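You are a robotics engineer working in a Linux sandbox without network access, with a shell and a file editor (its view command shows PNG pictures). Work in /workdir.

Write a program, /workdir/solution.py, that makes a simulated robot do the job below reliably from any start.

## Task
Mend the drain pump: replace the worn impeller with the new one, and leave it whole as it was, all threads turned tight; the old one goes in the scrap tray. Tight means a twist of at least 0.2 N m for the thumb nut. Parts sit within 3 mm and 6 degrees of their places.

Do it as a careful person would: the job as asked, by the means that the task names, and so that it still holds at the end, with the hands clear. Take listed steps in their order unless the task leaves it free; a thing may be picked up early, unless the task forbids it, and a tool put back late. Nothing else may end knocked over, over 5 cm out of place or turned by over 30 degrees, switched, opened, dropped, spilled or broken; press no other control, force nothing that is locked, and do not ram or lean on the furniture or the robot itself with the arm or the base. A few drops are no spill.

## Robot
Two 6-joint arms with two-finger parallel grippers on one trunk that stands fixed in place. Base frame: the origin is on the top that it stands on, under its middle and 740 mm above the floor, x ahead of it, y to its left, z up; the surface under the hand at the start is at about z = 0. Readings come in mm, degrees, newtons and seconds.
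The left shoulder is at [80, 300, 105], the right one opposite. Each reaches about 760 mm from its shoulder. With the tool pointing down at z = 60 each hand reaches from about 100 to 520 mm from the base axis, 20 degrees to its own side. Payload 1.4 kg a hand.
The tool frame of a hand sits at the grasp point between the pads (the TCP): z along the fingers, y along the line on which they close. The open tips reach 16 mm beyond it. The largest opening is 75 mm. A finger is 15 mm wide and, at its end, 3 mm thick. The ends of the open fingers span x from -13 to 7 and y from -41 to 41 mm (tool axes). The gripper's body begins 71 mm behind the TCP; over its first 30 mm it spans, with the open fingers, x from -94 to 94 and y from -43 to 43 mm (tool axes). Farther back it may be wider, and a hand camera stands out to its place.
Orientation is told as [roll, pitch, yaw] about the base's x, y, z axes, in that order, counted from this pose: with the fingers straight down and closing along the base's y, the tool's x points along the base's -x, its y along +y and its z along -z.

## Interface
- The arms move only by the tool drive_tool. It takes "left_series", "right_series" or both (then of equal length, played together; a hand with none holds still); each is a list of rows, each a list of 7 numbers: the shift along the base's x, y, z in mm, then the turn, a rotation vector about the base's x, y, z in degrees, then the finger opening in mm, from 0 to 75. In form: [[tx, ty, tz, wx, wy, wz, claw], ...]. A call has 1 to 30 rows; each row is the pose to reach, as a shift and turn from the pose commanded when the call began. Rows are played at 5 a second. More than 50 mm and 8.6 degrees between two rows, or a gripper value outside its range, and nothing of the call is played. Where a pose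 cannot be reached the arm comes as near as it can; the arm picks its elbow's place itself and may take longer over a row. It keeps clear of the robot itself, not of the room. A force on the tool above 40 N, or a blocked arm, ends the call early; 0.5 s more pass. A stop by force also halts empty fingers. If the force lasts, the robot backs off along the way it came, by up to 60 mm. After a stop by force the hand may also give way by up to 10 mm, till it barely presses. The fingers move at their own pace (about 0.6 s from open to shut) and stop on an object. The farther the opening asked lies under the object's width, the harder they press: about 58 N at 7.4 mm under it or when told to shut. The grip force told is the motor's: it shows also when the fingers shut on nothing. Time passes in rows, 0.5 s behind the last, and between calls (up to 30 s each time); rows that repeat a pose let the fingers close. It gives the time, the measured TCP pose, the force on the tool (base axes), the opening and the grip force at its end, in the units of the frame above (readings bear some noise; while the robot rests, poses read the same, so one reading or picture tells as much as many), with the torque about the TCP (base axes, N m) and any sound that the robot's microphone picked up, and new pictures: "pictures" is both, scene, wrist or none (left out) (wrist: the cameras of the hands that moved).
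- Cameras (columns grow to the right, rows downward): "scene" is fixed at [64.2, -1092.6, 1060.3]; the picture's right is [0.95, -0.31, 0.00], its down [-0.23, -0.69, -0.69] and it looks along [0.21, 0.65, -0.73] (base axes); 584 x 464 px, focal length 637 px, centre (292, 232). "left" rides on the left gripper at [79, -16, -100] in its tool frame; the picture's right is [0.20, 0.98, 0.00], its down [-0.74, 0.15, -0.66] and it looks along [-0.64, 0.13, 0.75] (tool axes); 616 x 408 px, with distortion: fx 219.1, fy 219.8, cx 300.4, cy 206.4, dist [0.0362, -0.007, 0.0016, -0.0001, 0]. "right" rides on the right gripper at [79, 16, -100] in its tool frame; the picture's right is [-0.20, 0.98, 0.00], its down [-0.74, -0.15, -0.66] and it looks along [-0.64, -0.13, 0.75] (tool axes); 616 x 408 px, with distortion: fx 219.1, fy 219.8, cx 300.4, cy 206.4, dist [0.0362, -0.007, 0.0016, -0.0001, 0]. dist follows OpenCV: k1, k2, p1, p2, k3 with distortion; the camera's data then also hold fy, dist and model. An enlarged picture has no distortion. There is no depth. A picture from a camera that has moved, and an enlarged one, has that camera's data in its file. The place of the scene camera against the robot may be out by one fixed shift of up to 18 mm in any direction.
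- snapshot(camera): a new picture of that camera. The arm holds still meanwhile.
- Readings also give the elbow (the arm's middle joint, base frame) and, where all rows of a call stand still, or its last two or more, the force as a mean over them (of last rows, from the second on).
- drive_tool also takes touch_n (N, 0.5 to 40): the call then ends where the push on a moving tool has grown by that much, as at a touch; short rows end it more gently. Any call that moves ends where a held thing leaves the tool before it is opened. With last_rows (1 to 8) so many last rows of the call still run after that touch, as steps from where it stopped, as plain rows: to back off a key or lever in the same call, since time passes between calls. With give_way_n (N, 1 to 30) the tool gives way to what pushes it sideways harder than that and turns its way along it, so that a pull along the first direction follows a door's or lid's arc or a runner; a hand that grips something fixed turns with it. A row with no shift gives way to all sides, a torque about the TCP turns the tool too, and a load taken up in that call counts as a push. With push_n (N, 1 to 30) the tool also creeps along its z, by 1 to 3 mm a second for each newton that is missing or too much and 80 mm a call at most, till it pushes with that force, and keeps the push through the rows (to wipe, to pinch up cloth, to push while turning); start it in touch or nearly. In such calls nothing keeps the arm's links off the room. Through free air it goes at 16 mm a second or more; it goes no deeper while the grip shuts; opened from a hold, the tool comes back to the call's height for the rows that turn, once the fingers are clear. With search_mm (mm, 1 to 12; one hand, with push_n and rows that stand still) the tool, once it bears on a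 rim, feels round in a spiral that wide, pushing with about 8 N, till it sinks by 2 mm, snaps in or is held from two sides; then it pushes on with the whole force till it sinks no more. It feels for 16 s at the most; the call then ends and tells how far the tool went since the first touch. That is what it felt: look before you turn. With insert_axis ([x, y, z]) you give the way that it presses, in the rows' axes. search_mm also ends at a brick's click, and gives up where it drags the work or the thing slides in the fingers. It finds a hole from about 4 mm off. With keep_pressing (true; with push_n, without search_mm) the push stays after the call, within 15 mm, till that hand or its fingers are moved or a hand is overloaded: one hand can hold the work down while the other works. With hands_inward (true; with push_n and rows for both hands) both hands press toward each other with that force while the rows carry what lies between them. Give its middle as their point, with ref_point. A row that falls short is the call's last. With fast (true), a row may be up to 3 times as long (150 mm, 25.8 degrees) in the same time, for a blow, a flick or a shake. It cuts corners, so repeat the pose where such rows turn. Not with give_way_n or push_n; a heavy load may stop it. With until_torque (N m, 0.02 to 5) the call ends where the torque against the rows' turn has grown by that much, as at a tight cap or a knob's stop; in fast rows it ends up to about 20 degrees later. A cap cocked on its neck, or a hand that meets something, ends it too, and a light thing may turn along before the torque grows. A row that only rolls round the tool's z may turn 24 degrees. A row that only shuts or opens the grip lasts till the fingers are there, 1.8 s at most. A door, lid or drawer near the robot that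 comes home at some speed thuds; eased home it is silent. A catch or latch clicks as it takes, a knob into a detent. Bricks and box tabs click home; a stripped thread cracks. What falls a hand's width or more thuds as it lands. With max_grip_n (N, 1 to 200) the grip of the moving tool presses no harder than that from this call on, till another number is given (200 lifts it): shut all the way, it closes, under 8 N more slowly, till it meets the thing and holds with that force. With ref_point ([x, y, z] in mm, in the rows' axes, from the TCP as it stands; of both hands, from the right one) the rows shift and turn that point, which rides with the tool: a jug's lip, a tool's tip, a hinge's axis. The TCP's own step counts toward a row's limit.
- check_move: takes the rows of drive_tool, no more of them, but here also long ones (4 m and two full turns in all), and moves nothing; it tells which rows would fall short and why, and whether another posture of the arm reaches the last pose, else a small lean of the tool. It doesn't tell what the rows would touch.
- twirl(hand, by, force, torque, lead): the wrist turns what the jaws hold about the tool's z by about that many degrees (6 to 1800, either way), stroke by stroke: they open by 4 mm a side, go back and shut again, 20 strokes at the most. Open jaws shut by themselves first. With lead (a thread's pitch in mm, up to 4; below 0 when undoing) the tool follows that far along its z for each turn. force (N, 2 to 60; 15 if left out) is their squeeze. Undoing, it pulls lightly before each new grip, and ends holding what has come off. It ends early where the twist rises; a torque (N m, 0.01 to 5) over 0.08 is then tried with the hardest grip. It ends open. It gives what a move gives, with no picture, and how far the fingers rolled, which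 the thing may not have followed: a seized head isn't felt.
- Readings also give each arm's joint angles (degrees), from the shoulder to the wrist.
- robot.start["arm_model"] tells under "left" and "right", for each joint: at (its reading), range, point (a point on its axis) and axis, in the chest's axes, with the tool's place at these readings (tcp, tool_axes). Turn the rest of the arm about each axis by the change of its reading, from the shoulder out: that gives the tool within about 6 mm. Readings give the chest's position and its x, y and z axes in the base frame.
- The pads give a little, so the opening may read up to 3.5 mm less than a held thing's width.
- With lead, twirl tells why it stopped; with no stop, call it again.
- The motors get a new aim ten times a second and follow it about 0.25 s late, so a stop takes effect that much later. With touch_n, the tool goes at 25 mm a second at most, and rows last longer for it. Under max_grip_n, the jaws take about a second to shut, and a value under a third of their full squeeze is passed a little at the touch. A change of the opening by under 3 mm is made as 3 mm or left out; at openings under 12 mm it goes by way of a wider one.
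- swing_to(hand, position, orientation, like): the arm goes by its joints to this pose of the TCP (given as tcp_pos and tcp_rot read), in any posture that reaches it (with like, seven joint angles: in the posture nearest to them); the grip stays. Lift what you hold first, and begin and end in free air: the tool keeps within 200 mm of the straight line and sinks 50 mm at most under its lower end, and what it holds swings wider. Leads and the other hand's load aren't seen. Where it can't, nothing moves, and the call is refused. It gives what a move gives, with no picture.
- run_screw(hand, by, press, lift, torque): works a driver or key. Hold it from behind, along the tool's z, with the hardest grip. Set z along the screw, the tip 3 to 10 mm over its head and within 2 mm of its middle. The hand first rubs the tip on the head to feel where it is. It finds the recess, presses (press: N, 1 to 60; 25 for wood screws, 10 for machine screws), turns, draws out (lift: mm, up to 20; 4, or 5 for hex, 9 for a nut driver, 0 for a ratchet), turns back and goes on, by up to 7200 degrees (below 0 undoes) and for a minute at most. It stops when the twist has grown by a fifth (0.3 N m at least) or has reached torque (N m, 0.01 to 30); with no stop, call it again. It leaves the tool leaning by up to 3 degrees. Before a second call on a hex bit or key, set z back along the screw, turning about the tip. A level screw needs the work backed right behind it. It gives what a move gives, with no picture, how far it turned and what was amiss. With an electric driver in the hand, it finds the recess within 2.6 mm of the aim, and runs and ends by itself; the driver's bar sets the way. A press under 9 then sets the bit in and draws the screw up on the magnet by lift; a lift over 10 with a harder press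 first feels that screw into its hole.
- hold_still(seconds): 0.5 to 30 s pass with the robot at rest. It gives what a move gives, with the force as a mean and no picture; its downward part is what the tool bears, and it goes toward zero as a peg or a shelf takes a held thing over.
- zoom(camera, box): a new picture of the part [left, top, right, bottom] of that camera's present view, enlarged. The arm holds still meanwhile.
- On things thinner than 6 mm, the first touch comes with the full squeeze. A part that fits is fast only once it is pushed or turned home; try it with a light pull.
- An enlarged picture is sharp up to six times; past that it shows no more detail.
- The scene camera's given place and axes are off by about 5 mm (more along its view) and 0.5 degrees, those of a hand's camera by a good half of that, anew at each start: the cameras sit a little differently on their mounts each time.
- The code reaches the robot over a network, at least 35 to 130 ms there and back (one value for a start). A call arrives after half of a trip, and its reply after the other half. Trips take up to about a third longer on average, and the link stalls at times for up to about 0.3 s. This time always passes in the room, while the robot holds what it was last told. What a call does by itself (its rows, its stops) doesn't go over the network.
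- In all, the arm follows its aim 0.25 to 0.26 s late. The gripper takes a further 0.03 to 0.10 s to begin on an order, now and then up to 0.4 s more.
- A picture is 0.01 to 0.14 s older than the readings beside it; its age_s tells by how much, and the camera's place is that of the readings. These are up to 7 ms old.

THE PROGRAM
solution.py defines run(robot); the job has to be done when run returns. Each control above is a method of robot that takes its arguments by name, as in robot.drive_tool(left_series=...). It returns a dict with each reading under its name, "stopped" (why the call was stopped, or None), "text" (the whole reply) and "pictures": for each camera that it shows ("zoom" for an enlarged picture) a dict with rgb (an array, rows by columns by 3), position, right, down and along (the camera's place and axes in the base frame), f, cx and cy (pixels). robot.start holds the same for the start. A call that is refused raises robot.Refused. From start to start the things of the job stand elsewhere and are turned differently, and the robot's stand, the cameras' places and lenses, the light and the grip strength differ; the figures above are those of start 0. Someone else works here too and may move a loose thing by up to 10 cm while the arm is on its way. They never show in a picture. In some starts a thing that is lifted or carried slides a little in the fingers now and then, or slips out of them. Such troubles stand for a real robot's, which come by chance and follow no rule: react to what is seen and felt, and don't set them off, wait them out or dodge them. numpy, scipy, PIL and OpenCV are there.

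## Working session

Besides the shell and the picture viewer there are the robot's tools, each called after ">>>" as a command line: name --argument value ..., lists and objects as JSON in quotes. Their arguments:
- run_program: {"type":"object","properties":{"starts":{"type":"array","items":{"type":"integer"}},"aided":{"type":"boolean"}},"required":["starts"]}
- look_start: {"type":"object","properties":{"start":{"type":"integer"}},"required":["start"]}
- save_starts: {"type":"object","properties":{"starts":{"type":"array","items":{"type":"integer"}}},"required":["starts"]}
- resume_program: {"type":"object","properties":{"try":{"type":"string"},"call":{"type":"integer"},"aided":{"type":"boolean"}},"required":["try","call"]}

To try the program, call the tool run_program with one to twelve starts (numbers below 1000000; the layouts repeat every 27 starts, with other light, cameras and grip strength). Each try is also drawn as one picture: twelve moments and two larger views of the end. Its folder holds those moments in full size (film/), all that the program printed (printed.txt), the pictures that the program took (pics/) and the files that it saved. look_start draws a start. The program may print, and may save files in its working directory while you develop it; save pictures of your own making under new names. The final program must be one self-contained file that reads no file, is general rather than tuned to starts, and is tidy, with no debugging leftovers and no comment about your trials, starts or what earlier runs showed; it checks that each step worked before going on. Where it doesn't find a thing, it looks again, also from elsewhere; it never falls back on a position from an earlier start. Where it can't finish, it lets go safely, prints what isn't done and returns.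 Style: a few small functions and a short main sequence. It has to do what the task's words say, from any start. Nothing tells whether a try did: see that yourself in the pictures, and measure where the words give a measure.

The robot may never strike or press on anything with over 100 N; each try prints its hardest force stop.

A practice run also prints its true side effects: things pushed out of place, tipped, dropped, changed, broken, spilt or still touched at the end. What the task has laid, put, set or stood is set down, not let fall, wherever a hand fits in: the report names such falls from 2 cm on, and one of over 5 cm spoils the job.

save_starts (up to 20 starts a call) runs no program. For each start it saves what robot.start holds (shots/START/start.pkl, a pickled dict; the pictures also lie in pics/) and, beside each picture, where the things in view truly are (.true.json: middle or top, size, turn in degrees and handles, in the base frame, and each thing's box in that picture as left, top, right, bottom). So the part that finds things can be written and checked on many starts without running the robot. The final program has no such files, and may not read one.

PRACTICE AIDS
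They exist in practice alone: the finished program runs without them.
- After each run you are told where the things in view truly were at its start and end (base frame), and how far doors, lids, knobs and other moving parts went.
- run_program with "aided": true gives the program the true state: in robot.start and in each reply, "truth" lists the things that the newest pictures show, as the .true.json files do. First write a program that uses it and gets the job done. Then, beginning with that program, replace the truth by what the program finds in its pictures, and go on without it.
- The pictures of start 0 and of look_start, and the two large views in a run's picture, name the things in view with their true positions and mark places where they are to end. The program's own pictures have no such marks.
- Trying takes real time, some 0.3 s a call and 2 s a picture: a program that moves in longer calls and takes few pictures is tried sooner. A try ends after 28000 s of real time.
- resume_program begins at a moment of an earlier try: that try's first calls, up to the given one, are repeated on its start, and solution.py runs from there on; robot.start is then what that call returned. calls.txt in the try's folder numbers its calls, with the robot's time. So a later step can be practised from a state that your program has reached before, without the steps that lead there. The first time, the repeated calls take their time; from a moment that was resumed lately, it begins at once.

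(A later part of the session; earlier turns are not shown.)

```bash
cd /workdir && cat src/10_geometry* src/20_shapes* src/30_vision*
```

```text
"""Replace the impeller of a drain pump.

Poses are 4x4 matrices in the base frame (mm, degrees). The arms' readings are a little
off, so every grip and every fit is lined up by a hand camera: a solid model of the part
is laid on the edges in the picture, which gives its pose relative to the fingers.
"""
import itertools

import cv2
import numpy as np
from numpy.linalg import inv, norm
from scipy.ndimage import binary_opening, distance_transform_edt, gaussian_filter1d
from scipy.spatial import ConvexHull
from scipy.spatial.transform import Rotation


class Trouble(Exception):
    """A step did not work; `lost` is a part that was not where it should be."""

    def __init__(self, message, lost=None):
        super().__init__(message)
        self.lost = lost


# ---------------------------------------------------------------- geometry

DOWN = np.diag([-1.0, 1.0, -1.0])
UP = np.array([0.0, 0.0, 1.0])
GRIP = np.array([-2.0, 0.0, 9.0])      # where the pads hold a part, in the tool frame
SHOULDER = {"left": np.array([60.0, 300.0, 105.0]), "right": np.array([60.0, -300.0, 105.0])}
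UPPER_ARM, FOREARM, ELBOW_BEND, WRIST_LINK = 264.1, 252.2, 13.76, 74.0
WRIST = np.array([-44.0, 0.0, -166.3])  # where the last two axes meet, in the tool frame
JOINT_RANGE = np.array([[-140, -80, 22, -85, 8, -114], [140, 110, 168, 85, 172, 114]])


def turn(vector):
    return Rotation.from_rotvec(np.radians(vector)).as_matrix()


def turn_between(start, end):
    return np.degrees(Rotation.from_matrix(end[:3, :3] @ start[:3, :3].T).as_rotvec())


def pose(position=(0, 0, 0), rotation=np.eye(3)):
    matrix = np.eye(4)
    matrix[:3, :3], matrix[:3, 3] = rotation, position
    return matrix


def upright(x=0.0, y=0.0, z=0.0, yaw=0.0):
    return pose((x, y, z), turn(UP * yaw))


def apply(frame, points):
    return np.asarray(points, float) @ frame[:3, :3].T + frame[:3, 3]


def place_of(frame):
    return frame[:3, 3]


def bearing(vector):
    return np.degrees(np.arctan2(vector[1], vector[0]))


def yaw_of(frame):
    return bearing(frame[:3, 0])


def tilt_of(frame):
    return np.degrees(np.arccos(np.clip(frame[2, 2], -1, 1)))


def wrapped(angle, period=360.0):
    return (angle + period / 2) % period - period / 2


def raised(frame, height):
    return pose(UP * height) @ frame


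def swung(frame, centre, vector):
    """The frame turned about a point."""
    rotation = turn(vector)
    return pose(centre - rotation @ centre, rotation) @ frame


def between(start, end, share):
    return pose(place_of(start) + share * (place_of(end) - place_of(start)),
                turn(share * turn_between(start, end)) @ start[:3, :3])


def gripping(point, yaw, lean):
    """Tool pose with the pads on a point; the fingers lean toward the bearing `yaw`."""
    rotation = turn(UP * yaw) @ turn([0, -lean, 0]) @ DOWN
    return pose(point - rotation @ GRIP, rotation)


def joint_angles(side, tool):
    """The six joint angles that give a tool pose; an outstretched arm if it is too far."""
    wrist = apply(tool, WRIST) - SHOULDER[side]
    swing = bearing(wrist)
    x, _, z = (turn(UP * -swing) @ tool[:3, :3]).T
    pitch = np.arctan2(z[0], -z[2])
    out = norm(wrist[:2]) - 20 - WRIST_LINK * np.sin(pitch)
    up = wrist[2] + WRIST_LINK * np.cos(pitch)
    span = np.clip(np.hypot(out, up), 20, UPPER_ARM + FOREARM - 0.01)
    lift = np.degrees(np.arctan2(out, up) - np.arccos(
        (UPPER_ARM ** 2 + span ** 2 - FOREARM ** 2) / (2 * UPPER_ARM * span)))
    elbow = 180 + ELBOW_BEND - np.degrees(np.arccos(
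        (UPPER_ARM ** 2 + FOREARM ** 2 - span ** 2) / (2 * UPPER_ARM * FOREARM)))
    back = -np.array([np.cos(pitch), 0, np.sin(pitch)])
    roll = np.degrees(np.arctan2(np.cross(back, x) @ z, back @ x))
    return np.array([swing, lift, elbow, 180 - np.degrees(pitch) - lift - elbow,
                     90 + np.degrees(np.arcsin(z[1])), roll])


def arm_frames(side, angles):
    """Frames of the upper arm, forearm, wrist link and tool; a link runs along its z."""
    swing, lift, elbow, bend, sway, roll = angles
    upper = pose(SHOULDER[side], turn(UP * swing)) @ pose((20, 0, 0), turn([0, lift, 0]))
    fore = upper @ pose(UP * UPPER_ARM, turn([0, elbow - ELBOW_BEND, 0]))
    link = fore @ pose(UP * FOREARM, turn([0, bend + ELBOW_BEND, 0]))
    tool = link @ pose(UP * WRIST_LINK, turn([90 - sway, 0, 0]) @ turn(UP * roll)) @ pose(-WRIST)
    return upper, fore, link, tool


def joint_room(side, tool):
    """Degrees left to the nearest end of a joint's range; negative if out of reach."""
    angles = joint_angles(side, tool)
    return min((angles - JOINT_RANGE[0]).min(), (JOINT_RANGE[1] - angles).min())


def within_reach(side, tool):
    """The pose, leant outward about the pads as far as the wrist needs it."""
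    pads = apply(tool, GRIP)
    axis = turn(UP * bearing(pads - SHOULDER[side])) @ (0, -1, 0)
    leant = (swung(tool, pads, axis * lean) for lean in range(60))
    return next((option for option in leant if joint_room(side, option) >= 0), tool)


# ---------------------------------------------------------------- models of the parts

# Lightness (logarithm), yellowness and redness, counted from those of the bench.
LOOK_WEIGHT = np.array([1.0, 2.5, 2.5])
LOOKS = {name: np.array(look) * LOOK_WEIGHT for name, look in dict(
    bench=(0, 0, 0), brass=(-0.4, 0.5, 0.17), bore=(-1.3, 0.42, 0.19), grey=(-0.18, 0.045, 0.05),
    black=(-0.92, 0.045, 0.055), steel=(-0.1, 0.055, 0.065), red=(-0.4, 0.14, 0.45),
    white=(0.25, 0.08, 0.07), worn=(-0.25, 0.23, 0.19), copper=(-0.65, 0.28, 0.3),
    finger=(-1.1, 0.045, 0.055)).items()}


class Solid:
    """A convex piece of a part."""

    def __init__(self, look, points, planes=None):
        self.look, self.points = look, np.array(points, float)
        self.planes = planes if planes is not None else np.unique(
            ConvexHull(self.points).equations.round(5), axis=0)


def lathe(look, *rings, sides=32):
    """A round solid from (radius, height) pairs."""
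    angles = np.arange(sides) * 2 * np.pi / sides
    return [Solid(look, [(r * np.cos(a), r * np.sin(a), z) for r, z in rings for a in angles])]


def patch(look, radius, height):
    """A round spot of another colour on a face."""
    return lathe(look, (radius, height), (radius, height + 0.03), sides=24 if radius < 20 else 32)


def block(look, xs, ys, zs):
    return [Solid(look, list(itertools.product(xs, ys, zs)))]


def placed(frame, solids):
    back = inv(frame)
    return [Solid(s.look, apply(frame, s.points), s.planes @ back) for s in solids]


def repeated(frames, solids):
    return [solid for frame in frames for solid in placed(frame, solids)]


def fingers(gap):
    tip = [(5.7, 0, 14.7), (-5.1, 0, 14.7), (5.7, 2.9, 14.7), (-5.1, 2.9, 14.7)]
    knee = [(5.6, 0.4, -9.9), (-28.7, 0.3, -9.9), (5.6, 7.3, -9.9), (-28.7, 3, -9.9)]
    root = [(7.2, 4, -45), (-48, 2.6, -45), (7.2, 18.3, -45), (-48, 4, -45)]
    return [Solid("finger", (np.array(piece) + (0, gap / 2, 0)) * (1, side, 1))
            for side in (1, -1) for piece in (tip + knee, knee + root)]


PALM = block("finger", (-94, 15), (-70, 70), (-100, -45))
PLATE_TOP, NUT_SEAT, STUD_TOP = 70.0, 90.0, 102.0
STUDS = [upright(yaw=angle) @ upright(56) for angle in (90, 210, 330)]
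NUT = (lathe("brass", (12.7, 6), (12.7, 17.3), (12, 18)) + lathe("brass", (8, 0), (8, 6.5)) + patch("bore", 3.27, 18))
COVER = (lathe("grey", (39.1, 0), (39.1, 20.8), (34, 26.2))
         + lathe("grey", (15.8, 20), (16.7, 47), (15.8, 51.8))
         + patch("black", 11.9, 51.8)
         + placed(pose(UP * 11.5, turn([90, 0, 0])), lathe("grey", (9.6, 30), (9.6, 72)))
         + repeated(STUDS, lathe("grey", (9.1, 0), (9.1, 20)) + block("grey", (-20, -6), (-4, 4), (0, 14))))
MOTOR = (lathe("black", (67.65, 63.8), (67.65, PLATE_TOP))
         + patch("red", 37.9, PLATE_TOP) + patch("black", 34.55, PLATE_TOP + 0.03)
         + repeated(STUDS, lathe("black", (2.9, PLATE_TOP), (2.9, 90), sides=16)
                    + lathe("steel", (2.9, 90), (2.9, 100), (1.8, STUD_TOP), sides=16)))


def impeller(look):
    vane = block(look, (5, 28.9), (-1.1, 1.1), (2, 13.1))
    return (lathe(look, (30.15, 0.1), (30.15, 2.95)) + lathe(look, (9, 2), (9, 23), (8, 24))
            + repeated([upright(yaw=60 * k) for k in range(6)], vane))


STAND = (block("steel", (-85, 85), (-60, 60), (0, 4)) + block("copper", (-62, 62), (-20, 20), (8, 50))
         + block("grey", (-30, 30), (-32, 32), (4, 63)))
TRAY = block("red", (-57, 57), (-57, 57), (0, 4)) + repeated(
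    [upright(yaw=90 * k) for k in range(4)], block("red", (56, 60), (-54, 54), (0, 28)))


class Part:
    """A thing of the job. `local` is its pose on its `carrier`: a hand, another part, or nothing.

    It looks the same after a turn by `period`. The pads take it at the height `grip`, where it
    is `width` wide. It is clear of the pump when it is `entry` above its `seat` there.
    """

    def __init__(self, name, model, period, grip=0.0, width=0.0, entry=0.0, seat=None, rough=()):
        self.name, self.model, self.period, self.rough = name, model, period, list(rough)
        self.grip, self.width, self.entry, self.seat = grip, width, entry, seat
        points = np.vstack([solid.points for solid in model])
        self.radius, self.height = norm(points[:, :2], axis=1).max(), points[:, 2].max()
        self.carrier, self.local = None, seat

    @property
    def known(self):
        return self.local is not None and (not isinstance(self.carrier, Part) or self.carrier.known)

    @property
    def pose(self):
        return self.local if self.carrier is None else self.carrier.pose @ self.local

    @property
    def middle(self):
        return apply(self.pose, UP * 0.7 * self.height)

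    def settle(self, frame, carrier):
        self.carrier, self.local = carrier, frame if carrier is None else inv(carrier.pose) @ frame

    def turns(self, frame):
        """The poses in which the part may stand in for `frame`."""
        return [frame @ upright(yaw=yaw) for yaw in range(0, 360, self.period)]


# ---------------------------------------------------------------- fitting a model to a picture

class View:
    """A picture without distortion, with its camera."""

    def __init__(self, picture, correction=np.eye(4)):
        self.rgb, self.f = picture["rgb"], picture["f"]
        self.centre = np.array([picture["cx"], picture["cy"]]) - 0.5
        self.size = np.array(self.rgb.shape[1::-1])
        if "dist" in picture:
            lens, ideal = (np.array([[self.f, 0, self.centre[0]], [0, fy, self.centre[1]], [0, 0, 1]])
                           for fy in (picture["fy"], self.f))
            self.rgb = cv2.undistort(self.rgb, lens, np.array(picture["dist"]), None, ideal)
        axes = np.array([picture["right"], picture["down"], picture["along"]]).T
        self.camera = pose(picture["position"], Rotation.from_matrix(axes).as_matrix()) @ correction
        r, g, b = cv2.split(cv2.GaussianBlur(self.rgb.astype(np.float32), (0, 0), 0.8))
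        looks = np.dstack([np.log((r + g + b) / 3 + 10), (g - b) / (g + b + 20), (r - g) / (r + g + 20)])
        self.looks = (looks * LOOK_WEIGHT).astype(np.float32)

    def pixel(self, points):
        local = apply(inv(self.camera), points)
        return local[..., :2] / np.maximum(local[..., 2:], 1) * self.f + self.centre

    def ray(self, pixels):
        flat = (np.asarray(pixels, float) - self.centre) / self.f
        return np.concatenate([flat, np.ones_like(flat[..., :1])], -1) @ self.camera[:3, :3].T

    def shows(self, pixels, border=4):
        return ((pixels > border) & (pixels < self.size - 1 - border)).all(-1)


def first_hit(solids, eye, rays):
    """Index of the solid that each ray meets first (or -1), and how far along the ray."""
    depth, index = np.full(len(rays), np.inf), np.full(len(rays), -1)
    for number, solid in enumerate(solids):
        slope = rays @ solid.planes[:, :3].T + 1e-12
        reach = -(solid.planes[:, :3] @ eye + solid.planes[:, 3]) / slope
        enter = np.where(slope < 0, reach, 0).max(1)
        hit = (enter < np.where(slope > 0, reach, np.inf).min(1)) & (enter < depth)
        depth[hit], index[hit] = enter[hit], number
    return index, depth


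def silhouette(view, solid, spacing=5):
    """Points along a solid's outline, with their outward normals in the picture."""
    pixels = view.pixel(solid.points)
    ring = cv2.convexHull(pixels.astype(np.float32), returnPoints=False)[:, 0]
    ring = np.append(ring, ring[0])
    sides = np.diff(pixels[ring], axis=0)
    lengths = norm(sides, axis=1)
    run = np.append(0, np.cumsum(lengths))
    stops = np.arange(spacing / 2, run[-1], max(spacing, run[-1] / 400))
    side = np.searchsorted(run, stops) - 1
    share = ((stops - run[side]) / lengths[side])[:, None]
    points = solid.points[ring[side]] * (1 - share) + solid.points[ring[side + 1]] * share
    return points, sides[side, ::-1] * (1, -1) / lengths[side, None]


def visible_edges(view, solids, others):
    """Outline points that can be seen, their normals, and the step in looks across them."""
    outlines = [silhouette(view, solid) for solid in solids]
    owner = np.concatenate([np.full(len(points), i) for i, (points, _) in enumerate(outlines)])
    points, normals = (np.vstack(column) for column in zip(*outlines))
    shown = view.shows(view.pixel(points))
    points, normals, owner = points[shown], normals[shown], owner[shown]
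    scene = solids + others
    inner, outer, beyond = (
        first_hit(scene, place_of(view.camera), view.ray(view.pixel(points) + offset * normals))[0]
        for offset in (-0.7, 1.5, 4))
    looks = np.array([LOOKS[solid.look] for solid in scene] + [LOOKS["bench"]])
    steps = looks[outer] - looks[owner]
    at_finger = np.array([solid.look == "finger" for solid in scene] + [False])[outer]
    keep = ((inner == owner) & (norm(steps, axis=1) > 0.15) & ~at_finger
            & (looks[beyond] == looks[outer]).all(1))
    return points[keep], normals[keep], steps[keep]


def edge_response(view, pixels, normals, steps, reach):
    """How much of the expected step the picture has at each offset along each normal."""
    offsets = np.arange(-reach - 3, reach + 4)[None, :, None]
    at = (pixels[:, None] + normals[:, None] * offsets).astype(np.float32)
    looks = cv2.remap(view.looks, at[..., 0], at[..., 1], cv2.INTER_LINEAR, borderMode=cv2.BORDER_REPLICATE)
    profile = (looks * steps[:, None]).sum(2) / (steps ** 2).sum(1, keepdims=True)
    return 3.2 * gaussian_filter1d(profile, 0.8, axis=1, order=1)[:, 3:-3]


def best_shift(view, pivot, response, slopes):
    """The shift of the whole model that meets the most edges."""
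    reach = response.shape[1] // 2
    sight = pivot - place_of(view.camera)
    axes = np.array([view.camera[:3, 0] * 0.8, view.camera[:3, 1] * 0.8, sight / norm(sight)])
    line = np.linspace(-1, 1, 15) * reach * norm(sight) / view.f
    shifts = np.array(list(itertools.product(line, line, line[::2]))) @ axes
    widened = cv2.dilate(response.astype(np.float32), np.ones((1, 1 + 2 * (reach // 12)), np.uint8))
    widened = np.pad(np.minimum(widened, 0.6), ((0, 0), (1, 1)))
    columns = np.rint(shifts @ slopes.T).astype(int).clip(-reach - 1, reach + 1) + reach + 1
    return shifts[widened[np.arange(len(response)), columns].mean(1).argmax()]


def nearest_edges(response, expected, width):
    """Offset of the best edge near the expected one, and how far it can be trusted."""
    reach = response.shape[1] // 2
    offsets = np.arange(1 - reach, reach)
    middle = response[:, 1:-1]
    peaks = np.where((middle >= response[:, 2:]) & (middle > response[:, :-2]), middle.clip(0), 0)
    best = (peaks ** 0.7 * np.exp(-((offsets - expected[:, None]) / width) ** 2 / 4.5)).argmax(1)
    before, peak, after = (response[np.arange(len(best)), best + i] for i in range(3))
    fraction = (before - after) / np.minimum(2 * (before - 2 * peak + after), -1e-6)
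    return offsets[best] + fraction.clip(-0.5, 0.5), np.clip(2 * peak, 0, 1) * (peak > 0.12)


def fit(view, model, guess, others=(), slack=(5, 2, 2)):
    """Pose of a model in a view, and the share of its outline that lies on edges there.

    `slack` tells how far the guess may be off in place, tilt and yaw; `others` may hide the model.
    """
    pivot = apply(guess, np.mean([solid.points.mean(0) for solid in model], 0))
    doubt = np.diag(1.0 / np.repeat(slack, (3, 2, 1)) ** 2)
    widest = min(1.6 * slack[0] * view.f / norm(pivot - place_of(view.camera)), 90)
    total = np.zeros(6)

    def moved(change):
        return pose(change[:3]) @ swung(guess, pivot, change[3:])

    for reach in [int(r) for r in (widest, widest / 2.5, widest / 6) if r > 7] + [6, 4, 3]:
        points, normals, steps = visible_edges(view, placed(moved(total), model), list(others))
        if len(points) < 15:
            return guess, 0.0
        pixels, local = view.pixel(points), apply(inv(moved(total)), points)
        slopes = np.array([((view.pixel(apply(moved(total + 0.01 * axis), local)) - pixels) * normals).sum(1)
                           for axis in np.eye(6)]).T / 0.01
        response = edge_response(view, pixels, normals, steps, reach)
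        change = np.zeros(6)
        if reach > 7:
            change[:3] = best_shift(view, pivot + total[:3], response, slopes[:, :3])
        for width in (max(reach / 5, 2), max(reach / 10, 1.5), 1.5):
            offsets, trust = nearest_edges(response, slopes @ change, width)
            for _ in range(4):
                weights = 0.2 * trust / (1 + (2 * (offsets - slopes @ change) / width) ** 2) ** 2
                change = np.linalg.solve(slopes.T @ (slopes * weights[:, None]) + doubt,
                                         slopes.T @ (weights * offsets) - doubt @ total)
        total = total + change
    tolerance = max(1.5, 0.35 * view.f / norm(pivot - place_of(view.camera)))
    agree = (abs(offsets - slopes @ change) < tolerance) & (trust > 0.3)
    mark(view, apply(moved(total), local), agree)  # dev
    return moved(total), agree.mean()
```

```bash
cd /workdir && cat src/35_search* src/40_hand* src/50_cell*
```

```text
# ---------------------------------------------------------------- searching the bench

CELL = 5.0
CELLS = np.stack(np.meshgrid(np.arange(-50, 900, CELL), np.arange(-800, 800, CELL), 0.0, indexing="ij"), -1)[:, :, 0]


def distances(point):
    return norm(CELLS[..., :2] - point[:2], axis=-1)


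def on_cells(view, image, height=0.0, outside=0.0):
    """An image of the view, laid out on the level plane at a height."""
    at = view.pixel(CELLS + UP * height).astype(np.float32)
    return cv2.remap(image, at[..., 0], at[..., 1], cv2.INTER_LINEAR, borderValue=(outside,) * 3)


def bench_look(view):
    """The colour of the bench: the commonest bluish one in front of the robot."""
    ahead = (abs(CELLS - (360, 0, 0)) < (260, 620, 1)).all(-1) & view.shows(view.pixel(CELLS))
    looks = on_cells(view, view.looks)[ahead]
    if len(looks) < 100:
        return np.full(3, 99.0)
    warmth = looks[:, 1:].sum(1)
    typical = np.median(looks[warmth <= np.percentile(warmth, 25)], 0)
    for _ in range(3):
        distance = norm((looks - typical) * (0.3, 1, 1), axis=1)
        typical = np.median(looks[distance <= max(0.13, distance.min())], 0)
    return typical


def likeness(view, bench, name):
    """For each pixel, from 0 to 1, how much it looks like a material."""
    spread = np.append(0.4, 0.055 + 0.3 * abs(LOOKS[name][1:]))
    return np.exp(-0.5 * (((view.looks - bench - LOOKS[name]) / spread) ** 2).sum(2)).astype(np.float32)


def top_view(model):
    """Some points on top of a model and on the bench round it, by material."""
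    low, high = (bound(np.vstack([solid.points for solid in model]), 0) for bound in (np.min, np.max))
    margin = 12 + 0.04 * norm(high - low)
    eye = UP * 1e5
    rays = np.random.default_rng(0).uniform(low - margin, high + margin, (1500, 3)) * (1, 1, 0) - eye
    index, depth = first_hit(model, eye, rays)
    points = eye + rays * np.minimum(depth, 1)[:, None]
    names = np.array([solid.look for solid in model] + ["bench"])[index]
    return {name: points[names == name][:24] for name in sorted(set(names)) if (names == name).sum() > 20}


def search(view, model, yaws):
    """For each yaw and cell: how well the model's colours match when it stands there."""
    bench, samples, edge = bench_look(view), top_view(model), 60
    levels = {}
    for name, points in samples.items():
        image = likeness(view, bench, name)
        for level in set(np.rint(points[:, 2] / CELL)):
            levels[name, level] = np.pad(on_cells(view, image, level * CELL), edge)
    rows, columns = CELLS.shape[:2]
    scores = np.ones((len(yaws), rows, columns), np.float32)
    for score, yaw in zip(scores, yaws):
        for name, points in samples.items():
            steps = np.rint(apply(upright(yaw=yaw), points) / CELL).astype(int) + (edge, edge, 0)
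            score *= sum(levels[name, k][i:i + rows, j:j + columns] for i, j, k in steps) / len(steps) + 0.02
    return scores ** (1 / len(samples))


def candidates(view, model, period, allowed):
    """The likeliest places of a model on the bench, each as a list of poses to try."""
    yaws = np.arange(0, period, 15)
    scores = search(view, model, yaws)
    best = scores.max(0) * allowed
    for _ in range(3):
        cell = np.unravel_index(best.argmax(), best.shape)
        if best[cell] > 0.3:
            note("   candidate", CELLS[cell], best[cell])  # dev
            yield [upright(*CELLS[cell], yaw) for yaw in yaws[np.argsort(-scores[:, cell[0], cell[1]])[:6]]]
        best[distances(CELLS[cell]) < 60] = 0


def bare_cells(view):
    """The cells in which a view shows the bare bench, in light or in shade."""
    light, yellow, red = cv2.split(cv2.blur(view.looks, (3, 3)) - bench_look(view).astype(np.float32))
    bare = (abs(yellow + red) < 0.14) & (abs(yellow - red) < 0.12) & (light > -0.75) & (light < 0.4)
    bare = on_cells(view, bare.astype(np.float32)) > 0.5
    return binary_opening(bare, iterations=2)


# ---------------------------------------------------------------- cameras and hands

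STICTION = np.array([0.28, 0.6, 0.55, 0.4, 0.42, 0.38])  # degrees that a joint trails its command
HULL = np.array([(100, -25, -85), (100, 25, -85), (55, 0, -90), (10, -50, -71), (10, 50, -71), (-45, -50, -71),
                 (-45, 50, -71), (-94, -45, -71), (-94, 45, -71), (-130, 0, -200)], float)
TIPS = np.array([(0, -25, 15), (0, 25, 15)], float)


class Camera:
    def __init__(self, robot, name):
        self.robot, self.name, self.correction = robot, name, np.eye(4)
        self.lens = View(robot.start["pictures"][name])

    def body(self):
        """Solids that move with the camera and may hide things."""
        return []

    def overview(self):
        reply = self.robot.snapshot(camera=self.name)
        seen_truth(reply)  # dev
        return View(reply["pictures"][self.name], self.correction)

    def look(self, point, radius):
        """An enlarged picture of a ball round a point."""
        size, depth = self.lens.size, max(apply(inv(self.lens.camera), point)[2], 40)
        half = size * np.clip(radius * self.lens.f / depth / size[1], 1 / 12, 1 / 2)
        middle = np.clip(self.lens.pixel(point), half, size - half)
        box = [int(round(v)) for v in (*(middle - half), *(middle + half))]
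        reply = self.robot.zoom(camera=self.name, box=box)
        seen_truth(reply)  # dev
        return View(reply["pictures"]["zoom"], self.correction)


class Hand(Camera):
    """One arm with its camera. `aim` is the tool pose last commanded, `pose` the one last read."""

    def __init__(self, robot, name):
        super().__init__(robot, name)
        self.reply, self.shoulder = robot.start, SHOULDER[name]
        self.aim, self.claw, self.sag = self.pose, 75.0, np.zeros(6)
        self.mount, self.trust = inv(self.pose) @ self.lens.camera, 0.6
        self.home = self.perch(bearing(place_of(self.pose) - self.shoulder))

    def perch(self, azimuth):
        """A pose drawn in high over the bench, from which the camera looks toward a bearing."""
        return gripping(self.shoulder * (1, 1, 0) + turn(UP * azimuth) @ (210, 0, 200), azimuth, 15)

    def read(self, name):
        return np.array(self.reply[f"{self.name}_{name}"], float)

    @property
    def pose(self):
        rotation = Rotation.from_euler("xyz", self.read("tcp_rot"), degrees=True).as_matrix()
        return pose(self.read("tcp_pos"), rotation @ DOWN)

    @property
    def gap(self):
        return float(self.read("finger_gap"))

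    @property
    def grips(self):
        return bool(self.read("gripper_force") > 6)

    def body(self):
        return placed(self.pose, fingers(self.gap + 1.2 * self.grips) + PALM)

    def look(self, point, radius):
        self.lens.camera = self.pose @ self.mount @ self.correction
        return super().look(point, radius)

    def calibrate(self):
        """Learn from the open fingertips how the camera sits on its mount."""
        view = self.look(place_of(self.pose), 40)
        seen, quality = fit(view, fingers(self.gap), self.pose, placed(self.pose, PALM), (5, 0.2, 0.2))
        note("calibrate", self.name, place_of(inv(self.pose) @ seen), quality)  # dev
        if quality > self.trust:
            self.correction = self.correction @ inv(view.camera) @ self.pose @ inv(seen) @ view.camera
            self.trust = quality

    def send(self, poses, claws, fast):
        rows, last = [], np.zeros(3)
        for target, claw in zip(poses, claws):
            short = turn_between(self.aim, target)
            last = min((short, short * (1 - 360 / max(norm(short), 1))), key=lambda way: norm(way - last))
            rows.append([float(v) for v in (*(place_of(target) - place_of(self.aim)), *last, claw)])
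        self.reply = self.robot.drive_tool(**{f"{self.name}_series": rows}, fast=fast)
        self.aim, self.claw = poses[-1], claws[-1]
        trace(self, len(rows), fast)  # dev
        if self.reply["stopped"] or "out of reach" in self.reply["text"]:
            self.aim = self.pose
            raise Trouble(f"the {self.name} arm stopped: {self.reply['stopped'] or 'out of reach'}")

    def play(self, targets, claws=None, step=35.0, fast=False):
        """Drive through poses, in straight rows of `step` mm at the most."""
        claws = np.broadcast_to(self.claw if claws is None else claws, len(targets))
        rows, last = [], self.aim
        for target, claw in zip(targets, claws):
            count = 1 + int(max(norm(place_of(target) - place_of(last)) / step,
                                norm(turn_between(last, target)) / (22 if fast else 6)))
            rows += [(within_reach(self.name, between(last, target, (i + 1) / count)), claw) for i in range(count)]
            last = target
        for first in range(0, len(rows), 30):
            self.send(*zip(*rows[first:first + 30]), fast)

    def set_claw(self, claw):
        self.play([self.aim], claw)

    def rise(self, height, step=15.0):
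        self.play([raised(self.aim, height)], step=step)

    def reach(self, goal):
        """Come down onto a pose with every joint on a known side of its friction, and learn the lag."""
        wanted = joint_angles(self.name, goal)
        descent = wanted - joint_angles(self.name, raised(goal, 8))
        way = np.where(descent < -0.6, -1, 1)
        final = wanted + way * STICTION + self.sag
        run_up = way * np.maximum(abs(descent), (1.2, 1.6, 1.5, 1.5, 1.5, 1.5))
        self.play([arm_frames(self.name, final - share * run_up)[-1] for share in (1, 1, 0.7, 0.45, 0.25, 0.1, 0)])
        self.sag = np.clip(self.sag + 0.7 * (wanted - joint_angles(self.name, self.pose)), -2.5, 2.5)

    def lower(self, most):
        """Go down in small steps until the hand is held up; tells by how much it lags then."""
        free = (self.pose - self.aim)[2, 3]
        for _ in range(int(most / 3)):
            self.rise(-3)
            held_up = (self.pose - self.aim)[2, 3] - free
            if held_up > 6:
                break
        return held_up


# ---------------------------------------------------------------- what stands where

GOOD = 0.6  # share of a model's outline that has to lie on edges for the part to count as seen


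class Cell:
    """The hands, the parts and the map of the bench."""

    def __init__(self, robot):
        self.hands, self.scene = [Hand(robot, side) for side in SHOULDER], Camera(robot, "scene")
        on_plate = upright(z=PLATE_TOP)
        self.pump = Part("pump", MOTOR, 360, rough=STAND)
        self.tray = Part("scrap tray", TRAY, 90)
        self.cover = Part("cover", COVER, 360, 40, 32.5, 32, on_plate)
        self.worn = Part("worn impeller", impeller("worn"), 60, 21, 18, 15, on_plate)
        self.new = Part("new impeller", impeller("white"), 60, 21, 18, 15)
        self.nuts = [Part("thumb nut", NUT, 15, 13, 25.4, 12, raised(stud, NUT_SEAT)) for stud in STUDS]
        self.parts = [self.pump, self.tray, self.cover, self.worn, self.new, *self.nuts]
        for part in (self.cover, self.worn, *self.nuts):
            part.carrier = self.pump
        self.busy, self.bare, self.clutter = self.hands[0], np.zeros(CELLS.shape[:2], bool), np.zeros((0, 4))

    def standing(self):
        """The parts that are known to be on the bench or on each other."""
        return [part for part in self.parts if part.known and part.carrier not in self.hands]

    def held(self, hand):
        return [part for part in self.parts if part.carrier is hand]

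    def models(self, part, camera):
        """A part with all that sits on it, in its own frame; and everything else, in place."""
        riders = [other for other in self.parts if other.carrier is part]
        rest = [other for other in self.parts if other.known and other is not part and other not in riders]
        return (part.model + [solid for rider in riders for solid in placed(rider.local, rider.model)],
                camera.body() + [solid for other in rest for solid in placed(other.pose, other.model)])

    def see(self, camera, view, part, slack, guesses=None):
        """Correct a part's pose from a view; tells whether the part is there."""
        model, others = self.models(part, camera)
        frame, quality = max((fit(view, model, guess, others, slack) for guess in guesses or [part.pose]),
                             key=lambda result: result[1])
        note("   see", DEV['n'], part.name, quality, place_of(frame), euler(frame), true_of(part, frame))  # dev
        if quality > GOOD:
            part.settle(frame, part.carrier)
        return quality > GOOD

    def spot(self, camera, view, part):
        """Try the likeliest places in a view for a part that stands on the bench."""
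        allowed = np.minimum(*(distances(hand.shoulder) for hand in self.hands)) < 680
        for other in self.standing():
            if other is not part and other.carrier is None:
                allowed &= distances(other.middle) > 0.6 * (other.radius + part.radius)
        for guesses in candidates(view, self.models(part, camera)[0] + part.rough, part.period, allowed):
            close = camera.look(apply(guesses[0], UP * 0.7 * part.height), part.radius + 30)
            if self.see(camera, close, part, (max(12, 0.35 * part.radius), 2, 8), guesses):
                return True
        return False

    def map_clutter(self):
        """Take whatever is neither bare bench nor a part for an obstacle that rises from its rim."""
        for part in self.standing():
            self.bare |= distances(part.middle) < part.radius + (50 if part.rough else 15)
        depth = distance_transform_edt(~self.bare)[::3, ::3] * CELL
        rim = (depth > CELL) & (depth < 150)
        self.clutter = np.column_stack([CELLS[::3, ::3][rim][:, :2], np.full(rim.sum(), 15.0),
                                        np.minimum(40 + 2 * depth[rim], 270)])

    def posts(self, hand):
        """All that a hand has to keep clear of, as upright cylinders: x, y, radius, top."""
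        other = self.hands[hand is self.hands[0]]
        return np.vstack([self.clutter, (0, 0, 50, 900), (0, 0, 1e4, 0)]
                         + [(*arm.shoulder[:2], 50, 350) for arm in self.hands]
                         + [(*point[:2], 30, 900) for point in apply(other.home, HULL)]
                         + [(*part.middle[:2], part.radius, part.pose[2, 3] + part.height) for part in self.standing()])


def clearances(posts, points):
    """The distance of each point from the nearest post; negative inside one."""
    beside = norm(points[:, None, :2] - posts[:, :2], axis=2) - posts[:, 2]
    above = points[:, None, 2] - posts[:, 3]
    return (np.hypot(beside.clip(0), above.clip(0)) + np.maximum(beside, above).clip(None, 0)).min(1)


def strain(hand, posts, tool, lift):
    """How awkward it is to stand at a pose and to go up from it."""
    crowding = ((50 - clearances(posts, apply(tool, HULL))).clip(0) ** 2).sum() / 100
    room = min(joint_room(hand.name, tool), joint_room(hand.name, raised(tool, lift)))
    return crowding + max(6 - room, 0) ** 2


def travel(cell, hand, goal, claw=None):
    """Take a hand up, across and down to a pose, once the other one is out of the way."""
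    if cell.busy is not hand:
        travel(cell, cell.busy, cell.busy.home)
        cell.busy = hand
    rim = np.array([turn(UP * angle)[:, 0] for angle in range(0, 360, 45)])
    points = np.vstack([HULL, TIPS] + [apply(part.local, rim * part.radius) for part in cell.held(hand)])
    posts = cell.posts(hand)
    for level in range(90, 211, 10):
        start, end = (joint_angles(hand.name, within_reach(hand.name, raised(
            tool, max(level - apply(tool, GRIP)[2], 0)))) for tool in (hand.aim, goal))
        across = [arm_frames(hand.name, angles)[-1] for angles in np.linspace(start, end, 6)]
        if min(clearances(posts, apply(tool, points)).min() for tool in across) > 25:
            break
    note(" travel", hand.name, "level", level, apply(goal, GRIP), joint_angles(hand.name, goal))  # dev
    claw = hand.claw if claw is None else claw
    hand.play(across + [goal], [hand.claw] + [claw] * 6)


def viewpoints(cell, azimuths):
    """Move the hands from perch to perch, and give the camera that has a new view each time."""
    for hand in sorted(cell.hands, key=lambda hand: hand is not cell.busy):
        travel(cell, hand, hand.home)
        yield hand
        for azimuth in azimuths:
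            travel(cell, hand, hand.perch(-azimuth * np.sign(hand.shoulder[1])))
            yield hand
    travel(cell, cell.busy, cell.busy.home)
    yield cell.scene


def find(cell, part):
    """Look for a part on the bench: from where the hand is, then from elsewhere."""
    part.carrier = part.local = None
    for camera in itertools.chain([cell.busy], viewpoints(cell, (20, 50))):
        if cell.spot(camera, camera.overview(), part):
            return
    raise Trouble(f"the {part.name} is not to be found", part)


def survey(cell):
    """Calibrate the hand cameras, map the bench, and find the pump, the tray and the new impeller."""
    wanted = (cell.pump, cell.tray, cell.new)
    for hand in cell.hands:
        hand.rise(40)
        hand.play([hand.home])
    for camera in viewpoints(cell, (38,)):
        if camera in cell.hands:
            camera.calibrate()
        view = camera.overview()
        cell.bare |= bare_cells(view)
        for part in wanted:
            if not part.known:
                cell.spot(camera, view, part)
    for part in wanted:
        if not part.known:
            find(cell, part)
    cell.map_clutter()
```

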